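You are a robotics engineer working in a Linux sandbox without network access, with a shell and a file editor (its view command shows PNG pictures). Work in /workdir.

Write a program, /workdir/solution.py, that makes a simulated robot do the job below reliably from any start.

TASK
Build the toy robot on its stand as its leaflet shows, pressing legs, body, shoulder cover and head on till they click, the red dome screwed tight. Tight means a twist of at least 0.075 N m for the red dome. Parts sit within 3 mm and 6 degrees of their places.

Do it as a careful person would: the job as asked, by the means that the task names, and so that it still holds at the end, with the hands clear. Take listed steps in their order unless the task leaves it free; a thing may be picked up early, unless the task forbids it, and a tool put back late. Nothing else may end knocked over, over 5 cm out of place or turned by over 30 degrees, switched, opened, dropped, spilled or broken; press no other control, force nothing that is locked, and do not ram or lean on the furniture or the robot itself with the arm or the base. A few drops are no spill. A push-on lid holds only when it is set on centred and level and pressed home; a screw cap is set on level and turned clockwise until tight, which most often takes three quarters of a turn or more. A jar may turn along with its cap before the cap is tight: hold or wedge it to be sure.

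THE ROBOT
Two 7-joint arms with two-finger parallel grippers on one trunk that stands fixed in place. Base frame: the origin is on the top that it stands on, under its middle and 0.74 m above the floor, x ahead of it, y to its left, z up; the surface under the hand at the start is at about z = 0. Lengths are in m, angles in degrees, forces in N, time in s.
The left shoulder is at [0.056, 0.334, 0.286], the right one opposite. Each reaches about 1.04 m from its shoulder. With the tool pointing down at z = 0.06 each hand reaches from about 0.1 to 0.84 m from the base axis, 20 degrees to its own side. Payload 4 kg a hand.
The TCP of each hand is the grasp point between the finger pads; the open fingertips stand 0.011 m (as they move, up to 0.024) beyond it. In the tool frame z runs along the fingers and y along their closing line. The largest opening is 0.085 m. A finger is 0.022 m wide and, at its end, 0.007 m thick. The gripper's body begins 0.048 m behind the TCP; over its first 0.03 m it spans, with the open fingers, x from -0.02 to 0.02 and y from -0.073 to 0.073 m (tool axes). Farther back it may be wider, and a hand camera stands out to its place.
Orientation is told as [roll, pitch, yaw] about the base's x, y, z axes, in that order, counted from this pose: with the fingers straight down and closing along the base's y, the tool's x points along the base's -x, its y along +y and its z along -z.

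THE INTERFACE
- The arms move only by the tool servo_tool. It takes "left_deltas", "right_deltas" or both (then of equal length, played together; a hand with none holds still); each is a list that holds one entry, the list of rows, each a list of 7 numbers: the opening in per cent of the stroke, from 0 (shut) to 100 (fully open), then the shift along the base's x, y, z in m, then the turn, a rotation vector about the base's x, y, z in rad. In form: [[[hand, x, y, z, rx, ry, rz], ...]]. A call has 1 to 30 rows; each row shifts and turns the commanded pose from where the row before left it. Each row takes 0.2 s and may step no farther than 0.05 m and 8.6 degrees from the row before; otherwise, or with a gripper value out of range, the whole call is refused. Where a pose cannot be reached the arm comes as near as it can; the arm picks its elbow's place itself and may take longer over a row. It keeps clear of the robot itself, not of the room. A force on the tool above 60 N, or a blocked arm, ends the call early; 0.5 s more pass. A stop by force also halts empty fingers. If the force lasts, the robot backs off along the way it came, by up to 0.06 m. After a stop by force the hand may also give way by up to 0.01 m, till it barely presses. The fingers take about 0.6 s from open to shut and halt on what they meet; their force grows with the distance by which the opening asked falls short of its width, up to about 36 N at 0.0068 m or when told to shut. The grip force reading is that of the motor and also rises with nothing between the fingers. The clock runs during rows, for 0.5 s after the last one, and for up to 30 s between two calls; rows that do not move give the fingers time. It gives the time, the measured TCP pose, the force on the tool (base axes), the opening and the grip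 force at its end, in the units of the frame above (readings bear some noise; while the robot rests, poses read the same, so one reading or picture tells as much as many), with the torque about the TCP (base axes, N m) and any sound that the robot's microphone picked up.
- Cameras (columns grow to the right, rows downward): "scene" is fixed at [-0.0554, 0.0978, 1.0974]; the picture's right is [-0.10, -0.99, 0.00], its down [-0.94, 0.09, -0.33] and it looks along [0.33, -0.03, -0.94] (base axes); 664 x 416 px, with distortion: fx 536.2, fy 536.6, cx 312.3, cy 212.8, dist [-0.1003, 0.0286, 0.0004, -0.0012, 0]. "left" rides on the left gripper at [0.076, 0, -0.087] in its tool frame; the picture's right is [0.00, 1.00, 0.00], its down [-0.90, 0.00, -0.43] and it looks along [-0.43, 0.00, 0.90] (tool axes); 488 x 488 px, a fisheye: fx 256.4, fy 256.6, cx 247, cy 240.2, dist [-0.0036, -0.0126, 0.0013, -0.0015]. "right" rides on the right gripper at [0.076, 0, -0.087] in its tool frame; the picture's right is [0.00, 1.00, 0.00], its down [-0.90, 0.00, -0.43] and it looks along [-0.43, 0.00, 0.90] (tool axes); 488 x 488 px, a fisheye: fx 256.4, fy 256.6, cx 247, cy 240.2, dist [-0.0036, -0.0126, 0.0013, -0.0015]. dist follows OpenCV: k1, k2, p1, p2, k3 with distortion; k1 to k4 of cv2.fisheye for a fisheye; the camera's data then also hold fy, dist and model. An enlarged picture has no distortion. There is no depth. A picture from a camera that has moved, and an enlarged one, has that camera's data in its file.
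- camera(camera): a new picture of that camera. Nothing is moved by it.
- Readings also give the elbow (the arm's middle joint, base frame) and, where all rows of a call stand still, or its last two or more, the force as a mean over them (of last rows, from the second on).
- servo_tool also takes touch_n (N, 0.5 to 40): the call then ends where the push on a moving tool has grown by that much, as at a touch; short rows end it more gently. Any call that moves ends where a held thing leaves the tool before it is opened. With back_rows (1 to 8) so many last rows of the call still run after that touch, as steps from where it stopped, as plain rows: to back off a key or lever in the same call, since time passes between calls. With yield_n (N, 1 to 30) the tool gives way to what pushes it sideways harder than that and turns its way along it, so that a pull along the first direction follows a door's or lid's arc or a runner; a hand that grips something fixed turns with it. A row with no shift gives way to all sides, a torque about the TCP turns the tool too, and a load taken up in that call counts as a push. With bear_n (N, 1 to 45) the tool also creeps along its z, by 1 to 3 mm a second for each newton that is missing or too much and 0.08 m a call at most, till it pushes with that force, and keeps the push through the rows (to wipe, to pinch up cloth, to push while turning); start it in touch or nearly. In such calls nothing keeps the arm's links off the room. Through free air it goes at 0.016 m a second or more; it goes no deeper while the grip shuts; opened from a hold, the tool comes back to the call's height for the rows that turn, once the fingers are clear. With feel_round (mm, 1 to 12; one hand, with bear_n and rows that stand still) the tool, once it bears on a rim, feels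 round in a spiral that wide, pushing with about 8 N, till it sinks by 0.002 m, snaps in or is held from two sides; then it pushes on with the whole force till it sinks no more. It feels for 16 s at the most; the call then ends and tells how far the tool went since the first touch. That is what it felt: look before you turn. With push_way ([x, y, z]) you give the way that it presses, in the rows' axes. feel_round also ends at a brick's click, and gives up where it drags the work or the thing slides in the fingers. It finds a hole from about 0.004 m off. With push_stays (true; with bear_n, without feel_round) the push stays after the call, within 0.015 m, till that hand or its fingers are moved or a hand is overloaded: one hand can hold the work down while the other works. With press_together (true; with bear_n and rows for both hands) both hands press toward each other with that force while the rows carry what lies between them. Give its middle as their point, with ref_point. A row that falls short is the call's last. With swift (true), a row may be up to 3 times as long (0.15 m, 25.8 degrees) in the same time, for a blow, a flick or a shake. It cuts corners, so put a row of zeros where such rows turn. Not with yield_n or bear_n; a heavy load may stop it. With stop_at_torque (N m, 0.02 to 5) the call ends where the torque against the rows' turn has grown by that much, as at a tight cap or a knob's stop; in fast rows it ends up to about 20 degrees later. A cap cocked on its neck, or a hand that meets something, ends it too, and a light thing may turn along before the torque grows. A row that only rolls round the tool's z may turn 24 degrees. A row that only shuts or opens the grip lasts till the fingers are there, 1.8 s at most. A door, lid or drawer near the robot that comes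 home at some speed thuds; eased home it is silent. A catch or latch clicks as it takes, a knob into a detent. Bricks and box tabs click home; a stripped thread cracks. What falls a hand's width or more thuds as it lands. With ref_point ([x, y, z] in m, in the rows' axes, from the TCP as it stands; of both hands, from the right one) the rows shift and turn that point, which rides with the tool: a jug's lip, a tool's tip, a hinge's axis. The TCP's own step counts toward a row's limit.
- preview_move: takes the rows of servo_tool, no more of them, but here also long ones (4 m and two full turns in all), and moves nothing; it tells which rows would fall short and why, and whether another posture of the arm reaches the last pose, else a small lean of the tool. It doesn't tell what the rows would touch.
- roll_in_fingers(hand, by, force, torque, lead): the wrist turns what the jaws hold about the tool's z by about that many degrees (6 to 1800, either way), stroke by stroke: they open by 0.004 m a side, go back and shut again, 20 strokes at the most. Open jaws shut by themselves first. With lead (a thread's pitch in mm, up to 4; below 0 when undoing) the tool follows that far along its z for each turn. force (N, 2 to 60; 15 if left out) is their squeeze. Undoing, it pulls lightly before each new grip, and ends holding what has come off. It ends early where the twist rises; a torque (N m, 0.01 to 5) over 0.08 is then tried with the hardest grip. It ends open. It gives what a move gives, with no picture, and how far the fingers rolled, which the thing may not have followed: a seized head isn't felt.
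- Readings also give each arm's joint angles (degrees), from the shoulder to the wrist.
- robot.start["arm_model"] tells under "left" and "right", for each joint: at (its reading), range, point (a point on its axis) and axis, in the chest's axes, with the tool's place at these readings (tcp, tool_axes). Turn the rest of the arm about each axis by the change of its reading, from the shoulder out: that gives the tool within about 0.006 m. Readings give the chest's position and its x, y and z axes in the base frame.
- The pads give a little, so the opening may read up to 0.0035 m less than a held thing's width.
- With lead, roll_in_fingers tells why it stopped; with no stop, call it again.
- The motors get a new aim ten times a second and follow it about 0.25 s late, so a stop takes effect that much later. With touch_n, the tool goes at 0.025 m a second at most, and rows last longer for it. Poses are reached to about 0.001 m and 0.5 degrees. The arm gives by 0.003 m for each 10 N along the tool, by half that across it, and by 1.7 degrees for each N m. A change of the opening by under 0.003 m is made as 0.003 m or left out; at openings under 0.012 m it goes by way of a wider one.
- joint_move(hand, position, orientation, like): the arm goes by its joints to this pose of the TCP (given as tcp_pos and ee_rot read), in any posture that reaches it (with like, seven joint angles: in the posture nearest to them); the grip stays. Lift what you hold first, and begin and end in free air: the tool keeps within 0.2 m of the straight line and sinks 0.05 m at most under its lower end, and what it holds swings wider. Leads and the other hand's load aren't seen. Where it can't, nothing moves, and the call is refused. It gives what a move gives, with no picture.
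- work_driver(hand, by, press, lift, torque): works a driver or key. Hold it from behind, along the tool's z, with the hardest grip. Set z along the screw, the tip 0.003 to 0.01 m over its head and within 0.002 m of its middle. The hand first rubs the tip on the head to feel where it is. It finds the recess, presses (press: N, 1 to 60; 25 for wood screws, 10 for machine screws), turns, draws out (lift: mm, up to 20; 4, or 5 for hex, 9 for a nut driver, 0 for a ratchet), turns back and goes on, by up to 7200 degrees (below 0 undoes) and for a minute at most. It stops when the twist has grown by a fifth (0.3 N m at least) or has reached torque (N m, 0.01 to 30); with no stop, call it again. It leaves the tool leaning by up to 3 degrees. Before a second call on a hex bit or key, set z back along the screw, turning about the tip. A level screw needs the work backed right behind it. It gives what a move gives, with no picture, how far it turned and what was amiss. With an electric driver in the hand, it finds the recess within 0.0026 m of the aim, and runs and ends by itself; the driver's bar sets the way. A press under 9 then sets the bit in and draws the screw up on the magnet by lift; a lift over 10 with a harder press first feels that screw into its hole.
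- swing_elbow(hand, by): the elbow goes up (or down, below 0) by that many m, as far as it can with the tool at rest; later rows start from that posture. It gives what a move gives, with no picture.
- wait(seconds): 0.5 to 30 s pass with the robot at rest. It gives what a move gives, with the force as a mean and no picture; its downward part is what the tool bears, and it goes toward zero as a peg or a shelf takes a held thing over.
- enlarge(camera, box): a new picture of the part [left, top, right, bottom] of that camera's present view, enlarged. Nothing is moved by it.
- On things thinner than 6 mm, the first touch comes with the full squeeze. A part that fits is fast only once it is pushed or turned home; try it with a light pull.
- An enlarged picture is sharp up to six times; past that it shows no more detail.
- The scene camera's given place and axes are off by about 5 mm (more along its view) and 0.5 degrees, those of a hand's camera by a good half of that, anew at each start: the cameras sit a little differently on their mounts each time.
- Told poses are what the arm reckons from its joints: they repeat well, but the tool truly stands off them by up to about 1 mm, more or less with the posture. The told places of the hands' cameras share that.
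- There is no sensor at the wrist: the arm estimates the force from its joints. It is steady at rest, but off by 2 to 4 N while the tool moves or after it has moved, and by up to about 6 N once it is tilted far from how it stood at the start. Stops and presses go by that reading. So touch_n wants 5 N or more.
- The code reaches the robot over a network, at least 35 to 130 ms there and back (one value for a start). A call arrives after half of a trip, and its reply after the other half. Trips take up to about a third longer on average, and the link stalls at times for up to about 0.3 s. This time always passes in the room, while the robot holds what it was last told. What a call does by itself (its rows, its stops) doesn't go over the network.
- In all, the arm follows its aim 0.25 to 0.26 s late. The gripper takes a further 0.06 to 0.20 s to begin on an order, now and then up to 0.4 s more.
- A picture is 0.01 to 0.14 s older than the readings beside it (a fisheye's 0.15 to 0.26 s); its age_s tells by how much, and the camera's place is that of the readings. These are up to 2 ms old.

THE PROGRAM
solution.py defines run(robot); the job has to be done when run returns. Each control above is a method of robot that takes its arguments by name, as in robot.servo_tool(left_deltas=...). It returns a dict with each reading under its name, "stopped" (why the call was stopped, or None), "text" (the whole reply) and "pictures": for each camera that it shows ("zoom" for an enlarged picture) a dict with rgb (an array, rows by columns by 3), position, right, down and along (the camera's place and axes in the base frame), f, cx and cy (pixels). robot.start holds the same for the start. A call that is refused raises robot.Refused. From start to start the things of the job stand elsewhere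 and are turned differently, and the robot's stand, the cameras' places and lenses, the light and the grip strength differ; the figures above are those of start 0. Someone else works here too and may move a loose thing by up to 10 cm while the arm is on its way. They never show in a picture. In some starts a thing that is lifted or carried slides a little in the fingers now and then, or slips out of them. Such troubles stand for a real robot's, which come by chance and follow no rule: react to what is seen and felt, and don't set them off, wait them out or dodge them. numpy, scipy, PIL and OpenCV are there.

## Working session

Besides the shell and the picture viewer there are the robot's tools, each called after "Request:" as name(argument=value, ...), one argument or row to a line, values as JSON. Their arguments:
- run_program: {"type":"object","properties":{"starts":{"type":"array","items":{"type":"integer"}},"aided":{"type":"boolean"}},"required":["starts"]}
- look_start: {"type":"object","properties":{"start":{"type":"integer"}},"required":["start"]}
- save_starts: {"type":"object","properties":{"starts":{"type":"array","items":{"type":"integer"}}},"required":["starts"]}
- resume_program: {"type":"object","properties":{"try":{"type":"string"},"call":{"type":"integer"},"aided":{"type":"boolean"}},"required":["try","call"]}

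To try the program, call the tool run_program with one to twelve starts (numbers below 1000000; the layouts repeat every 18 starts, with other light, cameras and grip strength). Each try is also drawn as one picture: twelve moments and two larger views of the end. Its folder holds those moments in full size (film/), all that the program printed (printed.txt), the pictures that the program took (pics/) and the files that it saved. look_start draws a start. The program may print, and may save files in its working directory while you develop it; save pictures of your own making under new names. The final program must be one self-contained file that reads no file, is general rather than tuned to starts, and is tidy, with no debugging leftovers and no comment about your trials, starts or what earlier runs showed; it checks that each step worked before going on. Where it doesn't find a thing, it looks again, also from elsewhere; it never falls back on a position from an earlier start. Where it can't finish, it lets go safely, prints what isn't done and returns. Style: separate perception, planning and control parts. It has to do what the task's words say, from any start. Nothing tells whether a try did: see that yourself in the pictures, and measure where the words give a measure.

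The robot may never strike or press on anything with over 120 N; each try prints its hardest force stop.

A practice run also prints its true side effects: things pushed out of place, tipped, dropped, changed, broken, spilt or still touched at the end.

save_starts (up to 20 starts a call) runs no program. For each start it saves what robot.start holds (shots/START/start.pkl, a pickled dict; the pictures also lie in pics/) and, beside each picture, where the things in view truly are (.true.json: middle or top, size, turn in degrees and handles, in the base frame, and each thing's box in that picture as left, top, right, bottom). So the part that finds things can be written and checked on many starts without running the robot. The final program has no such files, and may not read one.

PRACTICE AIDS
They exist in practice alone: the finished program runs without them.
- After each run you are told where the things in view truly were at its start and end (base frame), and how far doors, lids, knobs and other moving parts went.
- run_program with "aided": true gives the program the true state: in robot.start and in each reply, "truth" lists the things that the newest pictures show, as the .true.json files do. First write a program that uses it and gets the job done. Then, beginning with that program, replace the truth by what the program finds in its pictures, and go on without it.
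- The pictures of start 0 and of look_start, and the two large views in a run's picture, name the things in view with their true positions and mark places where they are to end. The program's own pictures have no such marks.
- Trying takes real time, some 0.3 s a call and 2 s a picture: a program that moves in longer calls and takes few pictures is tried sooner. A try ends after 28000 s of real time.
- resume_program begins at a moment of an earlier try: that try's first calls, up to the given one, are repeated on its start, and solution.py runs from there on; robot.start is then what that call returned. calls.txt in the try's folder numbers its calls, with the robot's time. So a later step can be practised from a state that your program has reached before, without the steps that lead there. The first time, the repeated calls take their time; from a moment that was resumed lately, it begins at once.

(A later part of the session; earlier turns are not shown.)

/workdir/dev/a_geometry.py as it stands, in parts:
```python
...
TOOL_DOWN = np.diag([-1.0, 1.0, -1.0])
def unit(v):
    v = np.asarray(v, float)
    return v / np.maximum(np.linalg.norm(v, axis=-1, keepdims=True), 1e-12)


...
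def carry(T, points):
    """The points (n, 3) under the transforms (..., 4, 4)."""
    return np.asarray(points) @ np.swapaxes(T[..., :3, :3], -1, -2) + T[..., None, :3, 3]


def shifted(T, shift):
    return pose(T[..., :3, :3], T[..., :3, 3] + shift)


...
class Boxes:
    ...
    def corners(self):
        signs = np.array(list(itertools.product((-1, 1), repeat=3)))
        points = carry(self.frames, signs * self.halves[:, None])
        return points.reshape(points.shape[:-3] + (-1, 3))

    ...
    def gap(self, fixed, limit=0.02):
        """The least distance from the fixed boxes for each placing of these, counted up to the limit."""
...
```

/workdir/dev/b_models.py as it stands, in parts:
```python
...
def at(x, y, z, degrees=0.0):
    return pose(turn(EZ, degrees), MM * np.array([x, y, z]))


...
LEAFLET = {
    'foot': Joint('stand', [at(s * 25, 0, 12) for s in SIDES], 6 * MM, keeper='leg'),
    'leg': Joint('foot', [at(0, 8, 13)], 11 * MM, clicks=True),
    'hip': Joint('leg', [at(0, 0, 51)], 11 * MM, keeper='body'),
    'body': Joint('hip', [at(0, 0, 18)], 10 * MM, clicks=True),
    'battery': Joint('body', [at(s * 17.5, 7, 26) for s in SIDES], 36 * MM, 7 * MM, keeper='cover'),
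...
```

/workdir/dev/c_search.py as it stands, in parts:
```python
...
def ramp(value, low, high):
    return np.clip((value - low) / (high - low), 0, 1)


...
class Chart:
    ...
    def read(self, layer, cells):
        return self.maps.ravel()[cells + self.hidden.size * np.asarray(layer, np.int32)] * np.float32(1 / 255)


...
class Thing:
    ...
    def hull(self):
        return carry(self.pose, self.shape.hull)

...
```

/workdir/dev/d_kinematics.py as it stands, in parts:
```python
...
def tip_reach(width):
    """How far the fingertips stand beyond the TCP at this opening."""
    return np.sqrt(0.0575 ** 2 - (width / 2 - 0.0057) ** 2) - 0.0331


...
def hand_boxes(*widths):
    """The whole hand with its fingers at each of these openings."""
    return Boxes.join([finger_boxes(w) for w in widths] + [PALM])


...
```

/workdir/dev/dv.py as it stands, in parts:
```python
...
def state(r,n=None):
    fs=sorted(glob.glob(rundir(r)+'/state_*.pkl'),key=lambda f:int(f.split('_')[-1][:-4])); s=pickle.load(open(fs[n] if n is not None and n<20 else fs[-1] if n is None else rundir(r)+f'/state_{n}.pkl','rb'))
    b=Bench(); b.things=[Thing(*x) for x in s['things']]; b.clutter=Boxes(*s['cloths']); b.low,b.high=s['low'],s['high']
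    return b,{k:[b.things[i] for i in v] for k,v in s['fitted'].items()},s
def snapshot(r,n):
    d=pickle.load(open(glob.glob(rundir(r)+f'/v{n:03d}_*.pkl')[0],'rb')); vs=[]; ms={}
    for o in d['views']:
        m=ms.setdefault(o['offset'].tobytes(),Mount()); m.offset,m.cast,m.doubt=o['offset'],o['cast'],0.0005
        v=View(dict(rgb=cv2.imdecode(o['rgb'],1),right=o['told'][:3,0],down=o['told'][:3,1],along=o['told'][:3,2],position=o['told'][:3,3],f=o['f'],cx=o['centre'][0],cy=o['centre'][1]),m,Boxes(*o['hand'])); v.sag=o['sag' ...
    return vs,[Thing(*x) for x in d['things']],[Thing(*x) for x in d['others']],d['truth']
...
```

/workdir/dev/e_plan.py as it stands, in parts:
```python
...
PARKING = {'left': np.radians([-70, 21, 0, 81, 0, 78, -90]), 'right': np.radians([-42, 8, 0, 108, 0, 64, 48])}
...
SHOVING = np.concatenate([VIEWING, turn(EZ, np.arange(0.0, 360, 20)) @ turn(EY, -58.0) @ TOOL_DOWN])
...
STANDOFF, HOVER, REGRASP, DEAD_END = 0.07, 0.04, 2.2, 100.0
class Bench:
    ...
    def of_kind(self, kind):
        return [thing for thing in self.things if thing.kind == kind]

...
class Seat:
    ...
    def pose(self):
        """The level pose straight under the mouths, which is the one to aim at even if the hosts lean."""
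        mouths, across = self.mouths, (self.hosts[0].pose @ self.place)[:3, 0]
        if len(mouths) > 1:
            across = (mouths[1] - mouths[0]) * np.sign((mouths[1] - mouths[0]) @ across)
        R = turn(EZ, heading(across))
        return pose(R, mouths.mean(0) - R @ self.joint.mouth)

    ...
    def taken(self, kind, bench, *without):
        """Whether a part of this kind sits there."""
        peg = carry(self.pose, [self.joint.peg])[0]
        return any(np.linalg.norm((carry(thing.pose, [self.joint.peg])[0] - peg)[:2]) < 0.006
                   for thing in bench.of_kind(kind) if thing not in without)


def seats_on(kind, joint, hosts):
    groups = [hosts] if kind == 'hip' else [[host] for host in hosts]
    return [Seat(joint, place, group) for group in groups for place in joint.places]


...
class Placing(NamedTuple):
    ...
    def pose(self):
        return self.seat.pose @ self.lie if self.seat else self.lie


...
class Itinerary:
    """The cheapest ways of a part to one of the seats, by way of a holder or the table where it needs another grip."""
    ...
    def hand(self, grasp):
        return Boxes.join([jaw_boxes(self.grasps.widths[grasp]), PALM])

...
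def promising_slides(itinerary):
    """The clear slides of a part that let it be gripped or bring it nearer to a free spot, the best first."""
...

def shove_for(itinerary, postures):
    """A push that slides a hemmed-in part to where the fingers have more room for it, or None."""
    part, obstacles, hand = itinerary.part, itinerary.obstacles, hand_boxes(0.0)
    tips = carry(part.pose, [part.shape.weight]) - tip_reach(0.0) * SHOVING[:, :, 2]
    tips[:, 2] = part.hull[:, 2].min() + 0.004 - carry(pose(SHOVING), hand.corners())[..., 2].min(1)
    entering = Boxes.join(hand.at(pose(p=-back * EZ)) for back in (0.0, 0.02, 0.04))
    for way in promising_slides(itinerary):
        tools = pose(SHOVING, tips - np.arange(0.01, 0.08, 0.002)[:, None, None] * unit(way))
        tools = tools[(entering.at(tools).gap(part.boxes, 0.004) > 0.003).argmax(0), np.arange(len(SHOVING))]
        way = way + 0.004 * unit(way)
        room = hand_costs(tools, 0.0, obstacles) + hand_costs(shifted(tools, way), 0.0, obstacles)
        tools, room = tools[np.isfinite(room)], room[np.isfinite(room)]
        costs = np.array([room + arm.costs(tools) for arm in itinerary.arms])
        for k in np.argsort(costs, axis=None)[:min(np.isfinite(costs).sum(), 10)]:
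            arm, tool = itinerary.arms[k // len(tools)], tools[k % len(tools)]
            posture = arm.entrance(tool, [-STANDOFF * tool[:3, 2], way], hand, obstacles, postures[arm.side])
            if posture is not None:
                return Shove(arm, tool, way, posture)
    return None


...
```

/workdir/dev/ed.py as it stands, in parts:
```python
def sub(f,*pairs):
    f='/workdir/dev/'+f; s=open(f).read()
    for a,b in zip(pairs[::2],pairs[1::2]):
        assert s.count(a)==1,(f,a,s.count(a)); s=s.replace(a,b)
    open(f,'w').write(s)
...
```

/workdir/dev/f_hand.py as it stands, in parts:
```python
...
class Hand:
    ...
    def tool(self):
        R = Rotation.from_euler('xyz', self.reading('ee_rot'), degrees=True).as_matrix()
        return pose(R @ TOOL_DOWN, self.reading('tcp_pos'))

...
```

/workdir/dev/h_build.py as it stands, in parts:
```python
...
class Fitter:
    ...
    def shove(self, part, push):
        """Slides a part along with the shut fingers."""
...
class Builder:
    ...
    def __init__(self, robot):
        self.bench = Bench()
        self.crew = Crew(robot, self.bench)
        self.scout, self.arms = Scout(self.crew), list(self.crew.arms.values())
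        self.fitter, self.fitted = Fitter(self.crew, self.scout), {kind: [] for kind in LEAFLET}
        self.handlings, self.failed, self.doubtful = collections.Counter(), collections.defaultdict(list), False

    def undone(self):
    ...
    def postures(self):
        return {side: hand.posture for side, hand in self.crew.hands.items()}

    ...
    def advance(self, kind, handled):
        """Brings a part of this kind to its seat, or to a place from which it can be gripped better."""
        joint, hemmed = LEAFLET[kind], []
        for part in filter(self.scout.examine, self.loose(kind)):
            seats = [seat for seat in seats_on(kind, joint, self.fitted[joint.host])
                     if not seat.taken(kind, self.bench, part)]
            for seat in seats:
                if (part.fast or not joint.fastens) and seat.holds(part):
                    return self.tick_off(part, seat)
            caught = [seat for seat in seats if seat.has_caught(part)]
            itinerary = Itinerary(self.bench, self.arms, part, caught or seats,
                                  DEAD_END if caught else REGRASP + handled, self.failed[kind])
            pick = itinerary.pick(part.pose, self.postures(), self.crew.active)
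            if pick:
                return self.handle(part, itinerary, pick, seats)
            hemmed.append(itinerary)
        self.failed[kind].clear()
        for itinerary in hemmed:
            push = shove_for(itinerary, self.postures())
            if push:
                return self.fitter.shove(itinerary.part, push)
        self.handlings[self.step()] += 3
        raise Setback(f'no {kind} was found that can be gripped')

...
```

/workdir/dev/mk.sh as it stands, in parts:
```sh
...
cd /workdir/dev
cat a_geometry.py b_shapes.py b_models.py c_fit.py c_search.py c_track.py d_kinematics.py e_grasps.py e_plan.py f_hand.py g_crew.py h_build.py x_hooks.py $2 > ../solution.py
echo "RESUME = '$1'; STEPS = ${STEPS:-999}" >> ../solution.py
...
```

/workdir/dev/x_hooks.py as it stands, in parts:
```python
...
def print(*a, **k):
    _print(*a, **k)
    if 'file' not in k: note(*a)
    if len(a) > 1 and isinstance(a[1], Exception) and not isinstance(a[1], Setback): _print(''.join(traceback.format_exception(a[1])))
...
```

View /workdir/pics/m.png

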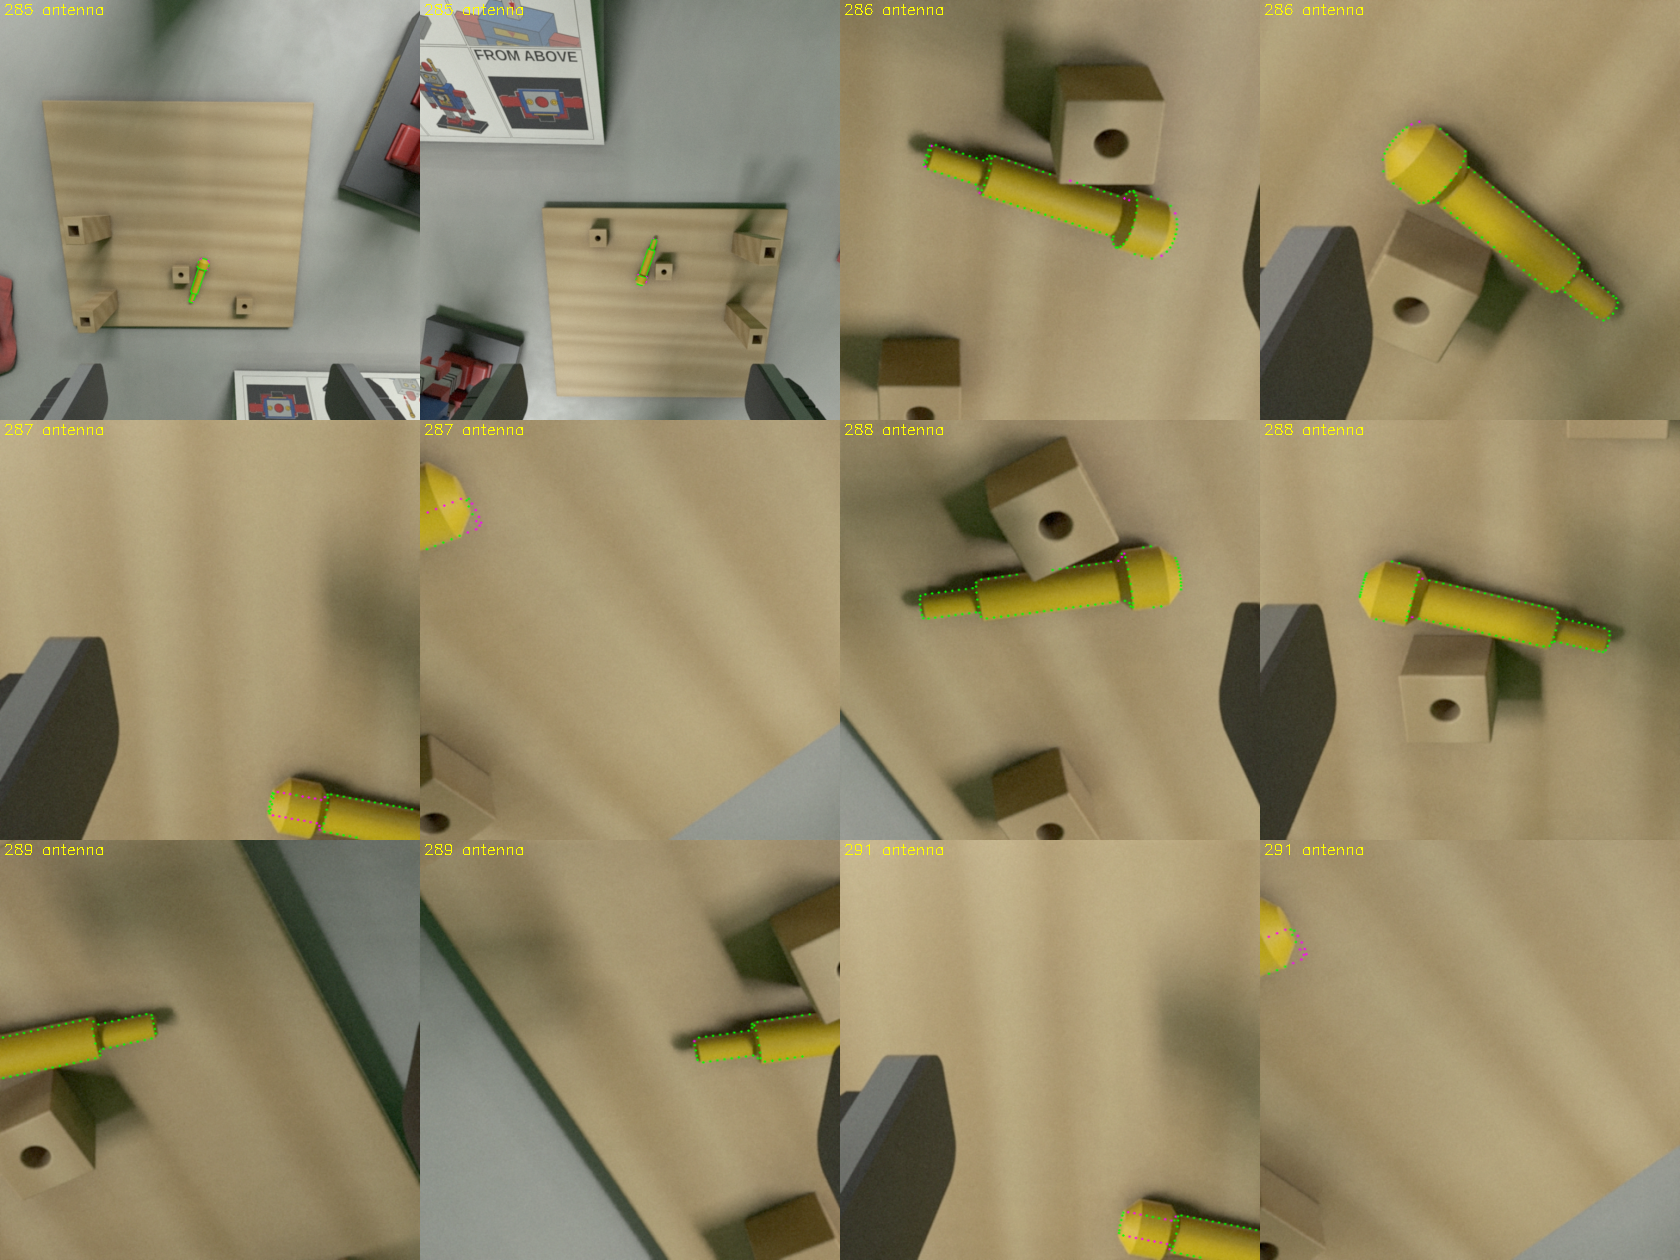

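```bash
cd /workdir/dev; grep -n "def finger_boxes" -A32 *.py | head -90; cat t_217.py; ls /workdir/runs/049_start255/state_* | tail -15; grep -n "antenna" b_models.py
```

```text
d_kinematics.py:22:def finger_boxes(width):
d_kinematics.py-23-    """Pads, finger backs and links at this opening, in the tool frame."""
d_kinematics.py-24-    def link(a, b, half_x, side):
d_kinematics.py-25-        a, b = np.array([0, side * a[0], a[1]]), np.array([0, side * b[0], b[1]])
d_kinematics.py-26-        return Boxes([pose(align(EZ, b - a), (a + b) / 2)], [(half_x, 0.0065, np.linalg.norm(b - a) / 2 + 0.006)])
d_kinematics.py-27-
d_kinematics.py-28-    y, tip = width / 2, tip_reach(width)
d_kinematics.py-29-    swing = np.radians(np.interp(width, (0.0, 0.025, STROKE), (38.0, 23.0, -12.0)))
d_kinematics.py-30-    driver = (0.0306 + 0.0325 * np.cos(swing), -0.0845 + 0.0325 * np.sin(swing))
d_kinematics.py-31-    groups = [Boxes.spanning(*[(-0.011, 0.011, s * y, s * (y + 0.007), tip - PAD_LENGTH, tip) for s in (-1, 1)])]
d_kinematics.py-32-    for s in (-1, 1):
d_kinematics.py-33-        groups += [Boxes.spanning((-0.011, 0.011, s * (y + 0.006), s * (y + 0.013), tip - 0.040, tip - 0.0055),
d_kinematics.py-34-                                  (-0.015, 0.015, s * (y + 0.002), s * (y + 0.030), tip - 0.054, tip - 0.038)),
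d_kinematics.py-35-                   link((0.0132, -0.0775), (y + 0.0075, tip - 0.0445), 0.0195, s),
d_kinematics.py-36-                   link(driver, (y + 0.0255, tip - 0.051), 0.014, s)]
d_kinematics.py-37-    return Boxes.join(groups)
d_kinematics.py-38-
d_kinematics.py-39-
d_kinematics.py-40-PALM = Boxes.join([
d_kinematics.py-41-    Boxes.spanning((-0.016, 0.016, -0.026, 0.026, -0.065, -0.048), (-0.02, 0.02, -0.043, 0.043, -0.10, -0.062),
d_kinematics.py-42-                   (-0.038, 0.038, -0.021, 0.021, -0.25, -0.097), (-0.021, 0.021, -0.038, 0.038, -0.25, -0.097),
d_kinematics.py-43-                   (-0.032, 0.032, -0.032, 0.032, -0.25, -0.097), (-0.055, -0.03, -0.018, 0.018, -0.123, -0.081),
d_kinematics.py-44-                   (0.03, 0.081, -0.046, 0.046, -0.167, -0.137)),
d_kinematics.py-45-    Boxes([pose(turn(EY, -25.4), (0.081, 0, -0.0995)), pose(turn(EY, -25.4), (0.052, 0, -0.114))],
d_kinematics.py-46-          [(0.015, 0.016, 0.014), (0.022, 0.012, 0.006)])])
d_kinematics.py-47-
d_kinematics.py-48-
d_kinematics.py-49-def hand_boxes(*widths):
d_kinematics.py-50-    """The whole hand with its fingers at each of these openings."""
d_kinematics.py-51-    return Boxes.join([finger_boxes(w) for w in widths] + [PALM])
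d_kinematics.py-52-
d_kinematics.py-53-
d_kinematics.py-54-def rod(a, b, radius):
exec(open('/workdir/dev/t_drop.py').read().split("if __na"+"me__")[0])
s=pickle.load(open('/workdir/runs/042_start217/state_1598.pkl','rb'))
b=Bench(); b.things=[Thing(*x) for x in s['things']]; b.clutter=Boxes(*s['cloths']); b.low,b.high=s['low'],s['high']
fi={k:[b.things[i] for i in v] for k,v in s['fitted'].items()}
part=[t for t in b.of_kind('antenna') if t not in fi['antenna']][0]; kind='antenna'; joint=LEAFLET[kind]
seats=[x for x in seats_on(kind,joint,fi[joint.host]) if not x.taken(kind,b,part)]
it=Itinerary(b,arms,part,seats,REGRASP)
g=it.grasps; end=np.abs(g.tools[:,2,1])>0.9; print(len(g.tools),end.sum(),g.flaws[end].round(1)[:20])
print('gap',part.boxes.gap(it.obstacles))
import time; t=time.time(); ways=promising_slides(it); print(time.time()-t,(ways*1000).round())
print(part.pose[:3,2], shove_for(it,dict(PARKING)))
np.set_printoptions(precision=1,suppress=True,linewidth=200)
st=fi['stand'][0]; print('part in stand',(inverse(st.pose)@part.pose)[:3,2:]*[1,1000])
for deg in range(0,360,20):
  row=[]
  for L in (0.02,0.04,0.06):
    way=L*turn(EZ,float(deg))@EX
    tr=shifted(part.pose,np.linspace(0,1,7)[:,None]*way+0.003*EZ); gp=part.shape.boxes.at(tr).gap(it.obstacles,0.001)
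    row+=[gp.min()*1000, it.totals(it.berth(shifted(part.pose,way))).min() if gp.min()>-0.003 else np.nan]
  print(deg,np.array(row))
/workdir/runs/049_start255/state_2737.pkl
/workdir/runs/049_start255/state_2762.pkl
/workdir/runs/049_start255/state_288.pkl
/workdir/runs/049_start255/state_381.pkl
/workdir/runs/049_start255/state_459.pkl
/workdir/runs/049_start255/state_516.pkl
/workdir/runs/049_start255/state_555.pkl
/workdir/runs/049_start255/state_621.pkl
/workdir/runs/049_start255/state_695.pkl
/workdir/runs/049_start255/state_753.pkl
/workdir/runs/049_start255/state_782.pkl
/workdir/runs/049_start255/state_796.pkl
/workdir/runs/049_start255/state_868.pkl
/workdir/runs/049_start255/state_916.pkl
/workdir/runs/049_start255/state_978.pkl
45:    'antenna': Shape(post(8, (12, 42), YELLOW), post(5, (0, 12), YELLOW), post(12, (42, 52), YELLOW, 3.5), step=1.5,
59:COUNTS = {'body': 1, 'cover': 1, 'hip': 1, 'foot': 2, 'panel': 1, 'collar': 1, 'antenna': 2, 'head': 1, 'arm': 2,
104:    'antenna': Joint('head', [at(s * 21.7, 0, 28) for s in SIDES], 12 * MM),
112:           'antenna': {'post board': [at(85, 70, 11), at(50, 0, 11)]}}
```

```bash
cd /workdir/dev; cat f_hand.py; grep -n "" /workdir/runs/049_start255/calls.txt | sed -n 2466,2476p | cut -c1-400
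```

```text
# ======================================================================================================================
# Control: one arm with its gripper and camera
# ======================================================================================================================

class Setback(Exception):
    """A step did not go as planned."""


class Refusal(Setback):
    """The robot would not make a move."""


class Slip(Setback):
    """The load has left the fingers."""


class Astray(Setback):
    """Something is not where it should be."""


TROUBLES = (Setback, ValueError, IndexError, ArithmeticError)


def rows_between(start, goal, pace):
    """Equal steps from one tool pose straight to another."""
    shift, spin = goal[:3, 3] - start[:3, 3], rotvec(goal[:3, :3] @ start[:3, :3].T)
    count = int(max(np.linalg.norm(shift) / pace, np.linalg.norm(spin) / 0.12)) + 1
    return [np.r_[shift, spin] / count] * count


class Hand:
    """Sends the calls for one arm; the newest readings are shared by both."""

    def __init__(self, robot, side, readings):
        self.robot, self.side, self.readings = robot, side, readings
        self.chain = Chain(robot.start['arm_model'][side], robot.start['chest position'])
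        self.lens, self.mount = robot.start['pictures'][side], Mount()
        self.opening, self.load, self.hold, self.imprint, self.idle = STROKE, None, np.eye(4), None, 0.0

    def call(self, control, **arguments):
        try:
            reply = control(**arguments)
        except self.robot.Refused as why:
            raise Refusal(str(why)) from why
        self.readings.update(reply)
        if self.load:
            self.load.fast |= 'snap' in str(reply.get('heard'))
            self.load.pose = self.tool @ inverse(self.hold)
            if self.width < 0.0012 or 'left the tool' in str(reply.get('stopped')):
                part, self.load = self.load, None
                part.pose, part.share = shifted(part.pose, -part.hull[:, 2].min() * EZ), 0.0
                raise Slip(f'the {part.kind} slipped out of the fingers')
        return reply

    def reading(self, name):
        return np.array(self.readings[f'{self.side}_{name}'], float)

    @property
    def posture(self):
        return np.radians(self.reading('joint angles'))

    @property
    def tool(self):
        R = Rotation.from_euler('xyz', self.reading('ee_rot'), degrees=True).as_matrix()
        return pose(R @ TOOL_DOWN, self.reading('tcp_pos'))

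    @property
    def width(self):
        return float(self.reading('width'))

    @property
    def cargo(self):
        """The room that the load takes, in the tool frame."""
        return self.load.shape.boxes.at(inverse(self.hold)) if self.load else NOTHING

    @property
    def boxes(self):
        return Boxes.join([hand_boxes(self.width), self.cargo])

    @property
    def mask(self):
        """The parts of the hand that stand in the camera's way, in the tool frame."""
        return Boxes.join([finger_boxes(self.width), PALM[:2]]).grown(1.5 * MM)

    def past_load(self, view):
        """A view from the hand's present place, for the things behind its load."""
        return view.behind(self.cargo.grown(0.7 * MM).at(self.tool))

    def holds_at(self, T):
        """Takes note that the load has the pose T."""
        self.load.pose, self.hold = T, inverse(T) @ self.tool

    def rest(self):
        self.call(self.robot.wait, seconds=0.5)
        self.idle = self.reading('contact_force')[2]

    def play(self, steps, **options):
        """Plays rows of shifts and turns with the present opening."""
        rows = [[float(np.clip(100 * self.opening / STROKE, 0, 100))] + [float(v) for v in step] for step in steps]
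        for first in range(0, len(rows), 30):
            reply = self.call(self.robot.servo_tool, **{self.side + '_deltas': [rows[first:first + 30]]}, **options)
            if reply['stopped']:
                break
        return reply

    def glide(self, goal, pace=0.03, **options):
        """Goes straight to a tool pose, by at most the pace in each row."""
        return self.play(rows_between(self.tool, goal, pace), **options)

    def approach(self, goal, back, gaps, pace=0.005, touch_n=15):
        """Nears a pose along a line and mends its aim at each of the gaps to it; tells whether it met nothing."""
        return not any(self.glide(shifted(goal, gap * back), pace, touch_n=touch_n)['stopped'] for gap in gaps)

    def press(self, force):
        """Presses down and takes the push back again; gives the tool's pose under the push."""
        self.play(np.zeros((10, 6)), bear_n=force, push_way=[0, 0, -1])
        lowest = self.tool
        note('press', force, self.reading('contact_force'), self.reading('wrist_torque'))
        for _ in range(4):
            push = self.reading('contact_force')[2] - self.idle
            if push > 5:
                self.play(np.outer((1, 0, 0), (0, 0, 0.18 * MM * push, 0, 0, 0)))
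                note('eased', (self.tool - lowest)[:3, 3] / MM, self.reading('contact_force'), self.idle)
        return lowest

    def set_opening(self, opening):
        self.opening = opening
        return self.play([np.zeros(6)])

    def swing(self, posture, halvings=3):
        """Goes by the joints to a posture, by halves if need be; tells whether the arm took about that one."""
        goal = self.chain.forward(posture[None])[2][0]
        turned = Rotation.from_matrix(goal[:3, :3] @ TOOL_DOWN).as_euler('xyz', degrees=True)
        try:
            reply = self.call(self.robot.joint_move, hand=self.side, position=goal[:3, 3].tolist(),
                              orientation=turned.tolist(), like=np.degrees(posture).tolist())
        except Refusal:
            note('REFUSED', np.degrees(self.posture).round(), np.degrees(posture).round(), goal[:3, 3])
            if self.posture[5] > np.radians(5) and posture[5] > np.radians(15):
                return self.trace(posture)
            return halvings > 0 and all(self.swing(q, halvings - 1) for q in ((self.posture + posture) / 2, posture))
        if reply['stopped']:
            raise Setback(f'the {self.side} arm was stopped on its way')
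        if np.abs(self.posture - posture).max() > np.radians(20):  # dev
            note('POSTURE OFF', np.degrees(self.posture).round(), np.degrees(posture).round())
        return np.abs(self.posture - posture).max() < np.radians(20)

    def trace(self, posture):
        """Leads the tool along the way that a move by the joints would take, for as long as the arm keeps to that."""
        way = np.linspace(self.posture, posture, int(np.abs(posture - self.posture).sum() / 0.06) + 2)
        tools = self.chain.forward(way)[2]
        for first in range(1, len(way), 6):
            poses = [self.tool, *tools[first:first + 6]]
            if self.play([row for a, b in zip(poses, poses[1:]) for row in rows_between(a, b, 0.04)])['stopped']:
                raise Setback(f'the {self.side} arm was stopped on its way')
            note('trace', (self.tool - poses[-1])[:3, 3] * 1000, np.degrees(self.posture - way[first:first + 6][-1]).round())
            if (np.linalg.norm((self.tool - poses[-1])[:3, 3]) > 0.005
                    or np.abs(self.posture - way[first:first + 6][-1]).max() > np.radians(25)):
                return False
        return True

    def lens_box(self, low, high):
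        """The box in the fisheye picture that is enlarged to this window of the image plane."""
        corners = np.array([[(x, y) for x in (low[0], high[0])] for y in (low[1], high[1])])
        radius = np.maximum(np.linalg.norm(corners, axis=-1, keepdims=True), 1e-9)
        bend = np.arctan(radius)
        bend = bend * (1 + sum(k * bend ** (2 * n + 2) for n, k in enumerate(self.lens['dist'])))
        u, v = np.moveaxis(corners / radius * bend * self.lens['f'] + (self.lens['cx'], self.lens['cy']), -1, 0)
        box = np.round([u[:, 0].max() - 1, v[0].max() - 1, u[:, 1].min() + 1, v[1].min() + 1])
        return np.clip(box, 0, self.lens['rgb'].shape[0]).astype(int).tolist()

    def photograph(self, middle, half, tiles=1):
        """A view of a square window of the image plane, put together from tiles by tiles enlarged pictures."""
        corner, side, pictures = np.array(middle) - half, 2 * half / tiles, []
        for place in itertools.product(range(tiles), repeat=2):
            box = self.lens_box(corner + side * (np.array(place) - 0.02), corner + side * (np.array(place) + 1.02))
            pictures.append(self.call(self.robot.enlarge, camera=self.side, box=box)['pictures']['zoom'])
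        picture = stitch(pictures, corner, 2 * half) if tiles > 1 else pictures[0]
        return View(picture, self.mount, self.mask.at(self.tool))

    def look_at(self, points):
        """A view that takes in the points."""
        self.rest()
        local = (carry(inverse(self.tool), points) - CAMERA_PLACE) @ CAMERA_AXES
        plane = np.clip(local[:, :2] / np.maximum(local[:, 2:], 0.01), -0.9, 0.9)
        half = min(max(np.ptp(plane, axis=0).max() / 2 + 0.06, 0.17), 0.8)
        return self.photograph((plane.min(0) + plane.max(0)) / 2, half, 1 + int(half > 0.5))
2466:2466 3904.4 s servo_tool
2467:2467 3905.8 s joint_move
2468:2468 3911.4 s joint_move
2469:2469 3913.5 s servo_tool
2470:2470 3915.3 s servo_tool
2471:2471 3916.4 s servo_tool
2472:2472 3921.3 s servo_tool
2473:2473 3922.1 s servo_tool
2474:2474 3923.8 s servo_tool
2475:2475 3925.9 s servo_tool
2476:2476 3930.3 s joint_move
```

```bash
cd /workdir/dev; sed -n 1,21p d_kinematics.py; cat t_drop.py; cat > t_255.py <<'E'
exec(open('/workdir/dev/dv.py').read().split("if __na"+"me__")[0])
np.set_printoptions(precision=1,suppress=True,linewidth=200)
for n in (2474,2499,2525):
    b,fi,s=state('049_start255',n)
    vs,ts,os_,_=snapshot('049_start255',286)
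    part=[t for t in b.of_kind('antenna') if t not in fi['antenna']][0]; part.pose=ts[0].pose; kind='antenna'; joint=LEAFLET[kind]
    seats=[x for x in seats_on(kind,joint,fi[joint.host]) if not x.taken(kind,b,part)]
    it=Itinerary(b,arms,part,seats,REGRASP)
    push=shove_for(it,dict(PARKING))
    print(n,'axis',part.pose[:3,2].round(2)*100,'middle',part.middle*1000,'way',push.way*1000,'tool z',push.tool[:3,2]*100,'x',push.tool[:3,0]*100,(push.tool[:3,3]-part.middle)*1000)
    tr=shifted(push.tool,np.linspace(0,1,30)[:,None]*push.way)
    print(hand_boxes(0.0).at(tr).gap(part.boxes,0.01)*1000)
    break
E
python3 t_255.py
```

```text
# ======================================================================================================================
# Planning: the robot's own shape, its postures and its ways
# ======================================================================================================================

STROKE, PAD_LENGTH, ARM_GAP = 0.085, 0.0375, 0.025
CAMERA_PLACE = np.array([0.076, 0.0, -0.087])
CAMERA_AXES = unit([[0, 1, 0], [-0.903, 0, -0.43], [-0.43, 0, 0.903]]).T
TABLE = Boxes.spanning((-0.5, 1.0, -1.5, 1.5, -0.2, 0.0))
WALL_AND_SHELF = Boxes.spanning((0.68, 1.0, -1.5, 1.5, 0.0, 1.2), (0.41, 1.0, -1.5, 1.5, 0.725, 1.2))
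SIDE_WALL = Boxes.spanning((-1.0, 1.0, -1.5, -0.67, 0.0, 1.2))
MAST = Boxes.spanning((-0.08, 0.09, -0.065, 0.065, 0.0, 0.14), (-0.5, 0.03, -0.09, 0.09, 0.0, 0.3),
                      (-0.5, -0.03, -0.14, 0.14, 0.0, 1.0))


def tip_reach(width):
    """How far the fingertips stand beyond the TCP at this opening."""
    return np.sqrt(0.0575 ** 2 - (width / 2 - 0.0057) ** 2) - 0.0331


exec(open('/workdir/dev/dv.py').read().split("if __na"+"me__")[0])
def note(*a): pass
def sample(seed,runs):
    rng=np.random.default_rng(seed)
    while True:
        r=rng.choice(runs); n=int(rng.choice([f.split('_')[-1][:-4] for f in sorted(glob.glob(rundir(r)+'/state_*.pkl'))]))
        b,fi,s=state(r,n); und=[k for k in LEAFLET if len(fi[k])<COUNTS[k]]
        if not und: continue
        kind=und[0]; part=[t for t in b.of_kind(kind) if t not in fi[kind]][0]; st=fi['stand'][0]
        rests,m=(np.array(c) for c in zip(*part.shape.rests)); odds=np.minimum(m,45)**1.5*((rests[:,2,2]>-0.99)|bool(part.shape.turns)|(kind=='collar'))
        for _ in range(200):
            c=st.middle if rng.random()<0.5 else part.middle+rng.random()*(st.middle-part.middle)
            p=np.r_[c[:2]+rng.normal(size=2)*0.08,0]
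            T=pose(turn(EZ,rng.uniform(0,360)),p)@grounded(part.shape,rests[rng.choice(len(rests),p=odds/odds.sum())])
            fl=Boxes.join([plates_of(b.things),st.boxes[:1]]); h=top_heights(carry(T,part.shape.hull),fl); hc=top_heights(carry(T,[part.shape.weight]),fl)[0]
            if hc<h.max() or not 0.0<p[0]<0.55: continue
            T=shifted(T,hc*EZ)
            if part.shape.boxes.at(shifted(T,0.001*EZ)).gap(Boxes.join([boxes_of(b.others(part)),b.clutter,MAST,arms[0].chain.column,arms[1].chain.column]),0.01)<0: continue
            part.pose=T; return r,n,b,fi,part
if __name__=='__main__':
    runs=[f'035_start{k}' for k in (3,32,35,5,6,8)]
    seeds=range(int(sys.argv[1]),int(sys.argv[2])) if len(sys.argv)==3 else map(int,sys.argv[1].split(','))
    for seed in seeds:
        r,n,b,fi,part=sample(seed,runs); kind=part.kind; joint=LEAFLET[kind]; t0=time.time(); msg=''; p0=part.middle
        seats=[x for x in seats_on(kind,joint,fi[joint.host]) if not x.taken(kind,b,part)]
        for k in range(5):
            it=Itinerary(b,arms,part,seats,REGRASP); pick=it.pick(part.pose,dict(PARKING),'left')
            if pick: msg+='ok'; break
            push=shove_for(it,dict(PARKING))
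            if not push: msg+='FAIL'; break
            msg+=f'shove{np.linalg.norm(push.way)*1000:.0f} '; part.pose=shifted(part.pose,push.way-0.004*unit(push.way))
        else: msg+='FAIL'
        print(seed,r[4:],n,kind,p0.round(3),'rel stand',((p0-fi['stand'][0].middle)@fi['stand'][0].pose[:3,:3]).round(3),f'tilt {slant(part.pose[:3,2]):.0f}',msg,f'{time.time()-t0:.0f}s',flush=True)
2474 axis [-95.  32.   6.] middle [382.  322.5  14.5] way [-32.   55.4   0. ] tool z [-14.7 -83.5 -53. ] x [  9.2  52.2 -84.8] [ 1.8 13.7 31.5]
[ 4.9  4.8  4.7  3.7  2.5  2.3  2.2  3.1  4.3  5.5  6.7  7.9  9.2 10.  10.  10.  10.  10.  10.  10.  10.  10.  10.  10.  10.  10.  10.  10.  10.  10. ]
```

```bash
cd /workdir/dev; grep -n "def gap" -B1 -A28 b_shapes.py a_geometry.py | cut -c1-160; cat ed.py; grep -n "Gimbal\|as_euler" *.py
```

```text
a_geometry.py-148-
a_geometry.py:149:    def gap(self, fixed, limit=0.02):
a_geometry.py-150-        """The least distance from the fixed boxes for each placing of these, counted up to the limit."""
a_geometry.py-151-        count, radii = len(self.halves), np.linalg.norm(self.halves, axis=1) + limit
a_geometry.py-152-        placings = self.frames.reshape(-1, count, 4, 4)
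a_geometry.py-153-        least = np.full(len(placings), float(limit))
a_geometry.py-154-        for first in range(0, len(placings) if len(fixed.halves) else 0, 150):
a_geometry.py-155-            frames = placings[first:first + 150]
a_geometry.py-156-            centres = frames[..., :3, 3]
a_geometry.py-157-            middle = centres.mean((0, 1))
a_geometry.py-158-            near = fixed[fixed.distances(middle) < (np.linalg.norm(centres - middle, axis=-1) + radii).max()]
a_geometry.py-159-            if len(near.halves):
a_geometry.py-160-                i, j, k = np.nonzero(near.distances(centres) < radii[:, None])
a_geometry.py-161-                np.minimum.at(least, first + i, box_gaps(frames[i, j], self.halves[j], near.frames[k], near.halves[k]))
a_geometry.py-162-        return least.reshape(self.frames.shape[:-3])
a_geometry.py-163-
a_geometry.py-164-
a_geometry.py-165-NOTHING = Boxes.spanning()
a_geometry.py-166-
a_geometry.py-167-
a_geometry.py-168-def box_gaps(A, a, B, b):
a_geometry.py-169-    """The gaps between pairs of boxes along their best separating axes; below zero they overlap."""
a_geometry.py-170-    At = A[:, :3, :3].transpose(0, 2, 1)
a_geometry.py-171-    R, t = At @ B[:, :3, :3], (At @ (B[:, :3, 3:] - A[:, :3, 3:]))[..., 0]
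a_geometry.py-172-    S = np.abs(R)
a_geometry.py-173-    gaps = np.maximum((np.abs(t) - a - (S * b[:, None]).sum(2)).max(1),
a_geometry.py-174-                      (np.abs((R * t[..., None]).sum(1)) - b - (S * a[..., None]).sum(1)).max(1))
a_geometry.py-175-    for i, j in itertools.product(range(3), repeat=2):
a_geometry.py-176-        k, l, m, n = (i + 1) % 3, (i + 2) % 3, (j + 1) % 3, (j + 2) % 3
a_geometry.py-177-        length = np.sqrt(np.maximum(1 - R[:, i, j] ** 2, 1e-12))
def sub(f,*pairs):
    f='/workdir/dev/'+f; s=open(f).read()
    for a,b in zip(pairs[::2],pairs[1::2]):
        assert s.count(a)==1,(f,a,s.count(a)); s=s.replace(a,b)
    open(f,'w').write(s)
def between(f,a,b,new):
    f='/workdir/dev/'+f; s=open(f).read(); i=s.index(a); j=s.index(b,i) if b else len(s); open(f,'w').write(s[:i]+new+s[j:])
f_hand.py:135:        turned = Rotation.from_matrix(goal[:3, :3] @ TOOL_DOWN).as_euler('xyz', degrees=True)
lib0.py:10:def R2rpy(R): return Rot.from_matrix(R@R0.T).as_euler('xyz',degrees=True)
x_dev.py:33:                    try: r=s.sh['r']=s.robot.joint_move(hand=s.side,position=G[:3,3].tolist(),orientation=Rotation.from_matrix(G[:3,:3]@TOOL_DOWN).as_euler('xyz',degrees=True).tolist(),like=np.degrees(w).tolist())
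x_ref.py:8:        e = Rotation.from_matrix(goal[:3, :3] @ TOOL_DOWN).as_euler('xyz', degrees=True)
```

```bash
cd /workdir/dev; python3 - <<'E'
exec(open('ed.py').read())
sub('e_plan.py',
'''def shove_for(itinerary, postures):
    """A push that slides a hemmed-in part to where the fingers have more room for it, or None."""''',
'''def shove_for(itinerary, postures, tried):
    """A push, other than the ways tried, that slides a hemmed-in part to where the fingers have more room, or None."""''',
'''    for way in promising_slides(itinerary):
        tools''',
'''    for way in promising_slides(itinerary):
        if any(unit(way) @ unit(other) > 0.99 for other in tried):
            continue
        tools''',
'''        way = way + 0.004 * unit(way)
''',
'''        tools = tools[hand.at(shifted(tools, 0.012 * unit(way))).gap(part.boxes) < -0.002]
        way = way + 0.004 * unit(way)
''')
sub('h_build.py',
'''            push = shove_for(itinerary, self.postures())
            if push:
                return self.fitter.shove(itinerary.part, push)
''',
'''            part = itinerary.part
            tried = [way for place, way in self.shoves if np.linalg.norm(place - part.middle) < 0.008]
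            push = shove_for(itinerary, self.postures(), tried)
            if push:
                self.shoves.append((part.middle, push.way))
                return self.fitter.shove(part, push)
''',
'''        self.handlings, self.failed, self.doubtful = collections.Counter(), collections.defaultdict(list), False
''',
'''        self.handlings, self.failed = collections.Counter(), collections.defaultdict(list)
        self.shoves, self.doubtful = [], False
''')
sub('f_hand.py',
'''        turned = Rotation.from_matrix(goal[:3, :3] @ TOOL_DOWN).as_euler('xyz', degrees=True)
''',
'''        with warnings.catch_warnings():
            warnings.simplefilter('ignore')
            turned = Rotation.from_matrix(goal[:3, :3] @ TOOL_DOWN).as_euler('xyz', degrees=True)
''')
E
sed -n 1,30p a_geometry.py; sed -i 's/shove_for(it,dict(PARKING))/shove_for(it,dict(PARKING),[])/' t_*.py; cat devfit.py | head -20
```

```text
"""Builds the toy robot of the leaflet on its stand.

The file has five parts: geometry, the models of the toy's parts, perception, planning and control.
"""
import collections
import copy
import functools
import itertools
from typing import NamedTuple

import cv2
import numpy as np
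from scipy.spatial import ConvexHull
from scipy.spatial.transform import Rotation

# ======================================================================================================================
# Geometry
# ======================================================================================================================

MM = 0.001
EX, EY, EZ = np.eye(3)
TOOL_DOWN = np.diag([-1.0, 1.0, -1.0])


def unit(v):
    v = np.asarray(v, float)
    return v / np.maximum(np.linalg.norm(v, axis=-1, keepdims=True), 1e-12)


def rot(vector):
import sys,pickle,time,json
sys.path.insert(0,'/workdir/dev')
for f in ('a_geometry','b_shapes','b_models','c_fit','c_search','c_track','d_kinematics','e_grasps','e_plan'): exec(compile(open(f'/workdir/dev/{f}.py').read(),f'/workdir/dev/{f}.py','exec'))
from show import *
np.set_printoptions(precision=2,suppress=True,linewidth=170)
NONE=Boxes.spanning()
def mkview(d,mounts): return View(d,mounts[d['side']],Boxes.join([finger_boxes(d['width']),Boxes(PALM.frames[:2],PALM.halves[:2])]).grown(0.001).at(d['tool']))
def draw(view,items,blockers=NONE,scale=1):
    im=gam(view.rgb); im=cv2.resize(im,None,fx=scale,fy=scale,interpolation=cv2.INTER_CUBIC)
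    for shape,T in items:
        o=Outline(shape,T,view,blockers)
        if not len(o): continue
        m,q=o.match(0.0005)
        for u,qq in zip(o.pixels,q): cv2.circle(im,tuple(int(x) for x in ((u+.5)*scale-.5)*8),6,(0,255,0) if qq>0.3 else (255,0,255),-1,cv2.LINE_AA,3)
    return im
def score(shape,T,views,blockers=NONE,spread=0.0006):
    a=b=0
    for v in views:
        o=Outline(shape,T,v,blockers)
        if len(o)>3: a+=(o.match(spread)[1]*o.weight).sum(); b+=o.weight.sum()
```

```bash
cd /workdir/dev; sed -i 's/^import itertools$/import itertools\nimport warnings/' a_geometry.py; python3 t_255.py; (python3 t_drop.py 0 40 > /tmp/d1.txt 2>&1 &) ; timeout 500 python3 t_drop.py 40 80 > /tmp/d2.txt 2>&1; cat /tmp/d1.txt /tmp/d2.txt | grep -v " ok [0-9]*s$"; cat /tmp/d1.txt /tmp/d2.txt | grep -c .;  cat /tmp/d1.txt /tmp/d2.txt | grep shove
```

```text
2474 axis [-95.  32.   6.] middle [382.  322.5  14.5] way [-33.7  28.3   0. ] tool z [-26.2 -64.3 -72. ] x [-22.   76.6 -60.4] [30.2 -7.9 25.4]
[ 3.1  2.1  1.1  0.1 -0.9 -1.3 -1.8 -2.1 -2.2 -2.3 -2.8 -3.3 -3.8 -4.2 -4.2 -3.8 -3.5 -3.2 -2.9 -2.6 -2.2 -1.9 -1.6 -1.3 -1.  -0.6 -2.  -2.8 -2.5 -2.2]
18 start8 1532 antenna [0.53 0.29 0.01] rel stand [ 0.2  -0.24 -0.  ] tilt 86 shove24 FAIL 23s
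24 start35 1559 head [0.13 0.   0.02] rel stand [-0.01  0.09  0.01] tilt 0 FAIL 7s
55 start8 709 battery [0.49 0.63 0.01] rel stand [ 0.23  0.1  -0.  ] tilt 90 FAIL 12s
65 start32 1023 arm [0.53 0.06 0.01] rel stand [ 0.25  0.18 -0.  ] tilt 92 FAIL 4s
70
1 start35 186 foot [0.05 0.25 0.02] rel stand [0.24 0.15 0.01] tilt 90 shove44 ok 17s
18 start8 1532 antenna [0.53 0.29 0.01] rel stand [ 0.2  -0.24 -0.  ] tilt 86 shove24 FAIL 23s
69 start3 1927 antenna [0.17 0.39 0.01] rel stand [-0.01 -0.17 -0.  ] tilt 86 shove24 ok 11s
```

```bash
cd /workdir/dev; python3 - <<'E'
exec(open('ed.py').read())
sub('e_plan.py',
'''    tips = carry(part.pose, [part.shape.weight]) - tip_reach(0.0) * SHOVING[:, :, 2]
    tips[:, 2] = part.hull[:, 2].min() + 0.004 - carry(pose(SHOVING), hand.corners())[..., 2].min(1)
''',
'''    corners = carry(pose(SHOVING), hand[:2].corners())
    depths = corners[..., 2:].min(1)
    lowness = ramp(corners[..., 2:] - depths[:, None], 0.006, 0.0)
    tips = carry(part.pose, [part.shape.weight]) - (corners * lowness).sum(1) / lowness.sum(1)
    tips[:, 2:] = part.hull[:, 2].min() + 0.004 - depths
''',
'hand.at(shifted(tools, 0.012 * unit(way))).gap(part.boxes) < -0.002','hand[:2].at(shifted(tools, 0.012 * unit(way))).gap(part.boxes) < -0.002')
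E
grep -n "def ramp" -A4 a_geometry.py; python3 t_255.py;  python3 t_drop.py 1,18,69,24,55,65; python3 t_217.py | sed -n 1,12p | cut -c1-200 | tail -8
```

```text
2474 axis [-95.  32.   6.] middle [382.  322.5  14.5] way [-60.1  21.9   0. ] tool z [ 17.1  29.6 -94. ] x [47.  81.4 34.2] [ 35.6 -11.   25.4]
[ 3.2  1.5 -0.7 -2.  -2.2 -2.3 -2.4 -2.6 -2.6 -4.4 -4.5 -4.6 -4.8 -4.9 -5.1 -5.2 -5.3 -5.5 -5.6 -5.6 -5.6 -5.6 -5.7 -5.9 -7.9 -8.1 -6.5 -7.7 -8.6 -7. ]
1 start35 186 foot [0.05 0.25 0.02] rel stand [0.24 0.15 0.01] tilt 90 shove44 ok 17s
18 start8 1532 antenna [0.53 0.29 0.01] rel stand [ 0.2  -0.24 -0.  ] tilt 86 FAIL 11s
69 start3 1927 antenna [0.17 0.39 0.01] rel stand [-0.01 -0.17 -0.  ] tilt 86 shove24 ok 11s
24 start35 1559 head [0.13 0.   0.02] rel stand [-0.01  0.09  0.01] tilt 0 FAIL 11s
55 start8 709 battery [0.49 0.63 0.01] rel stand [ 0.23  0.1  -0.  ] tilt 90 FAIL 13s
65 start32 1023 arm [0.53 0.06 0.01] rel stand [ 0.25  0.18 -0.  ] tilt 92 FAIL 6s
part in stand [[-1.  85.3]
 [ 0.2 56.7]
 [ 0.1  3.1]]
0 [-0.4  inf -0.4  inf -0.4 10.6]
20 [-0.4  inf -0.4  inf -0.4  inf]
40 [-0.4  inf -0.4  inf -0.4  inf]
60 [-0.9  inf -0.9  inf -0.9  inf]
80 [ -7.7   nan -12.6   nan -15.2   nan]
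```

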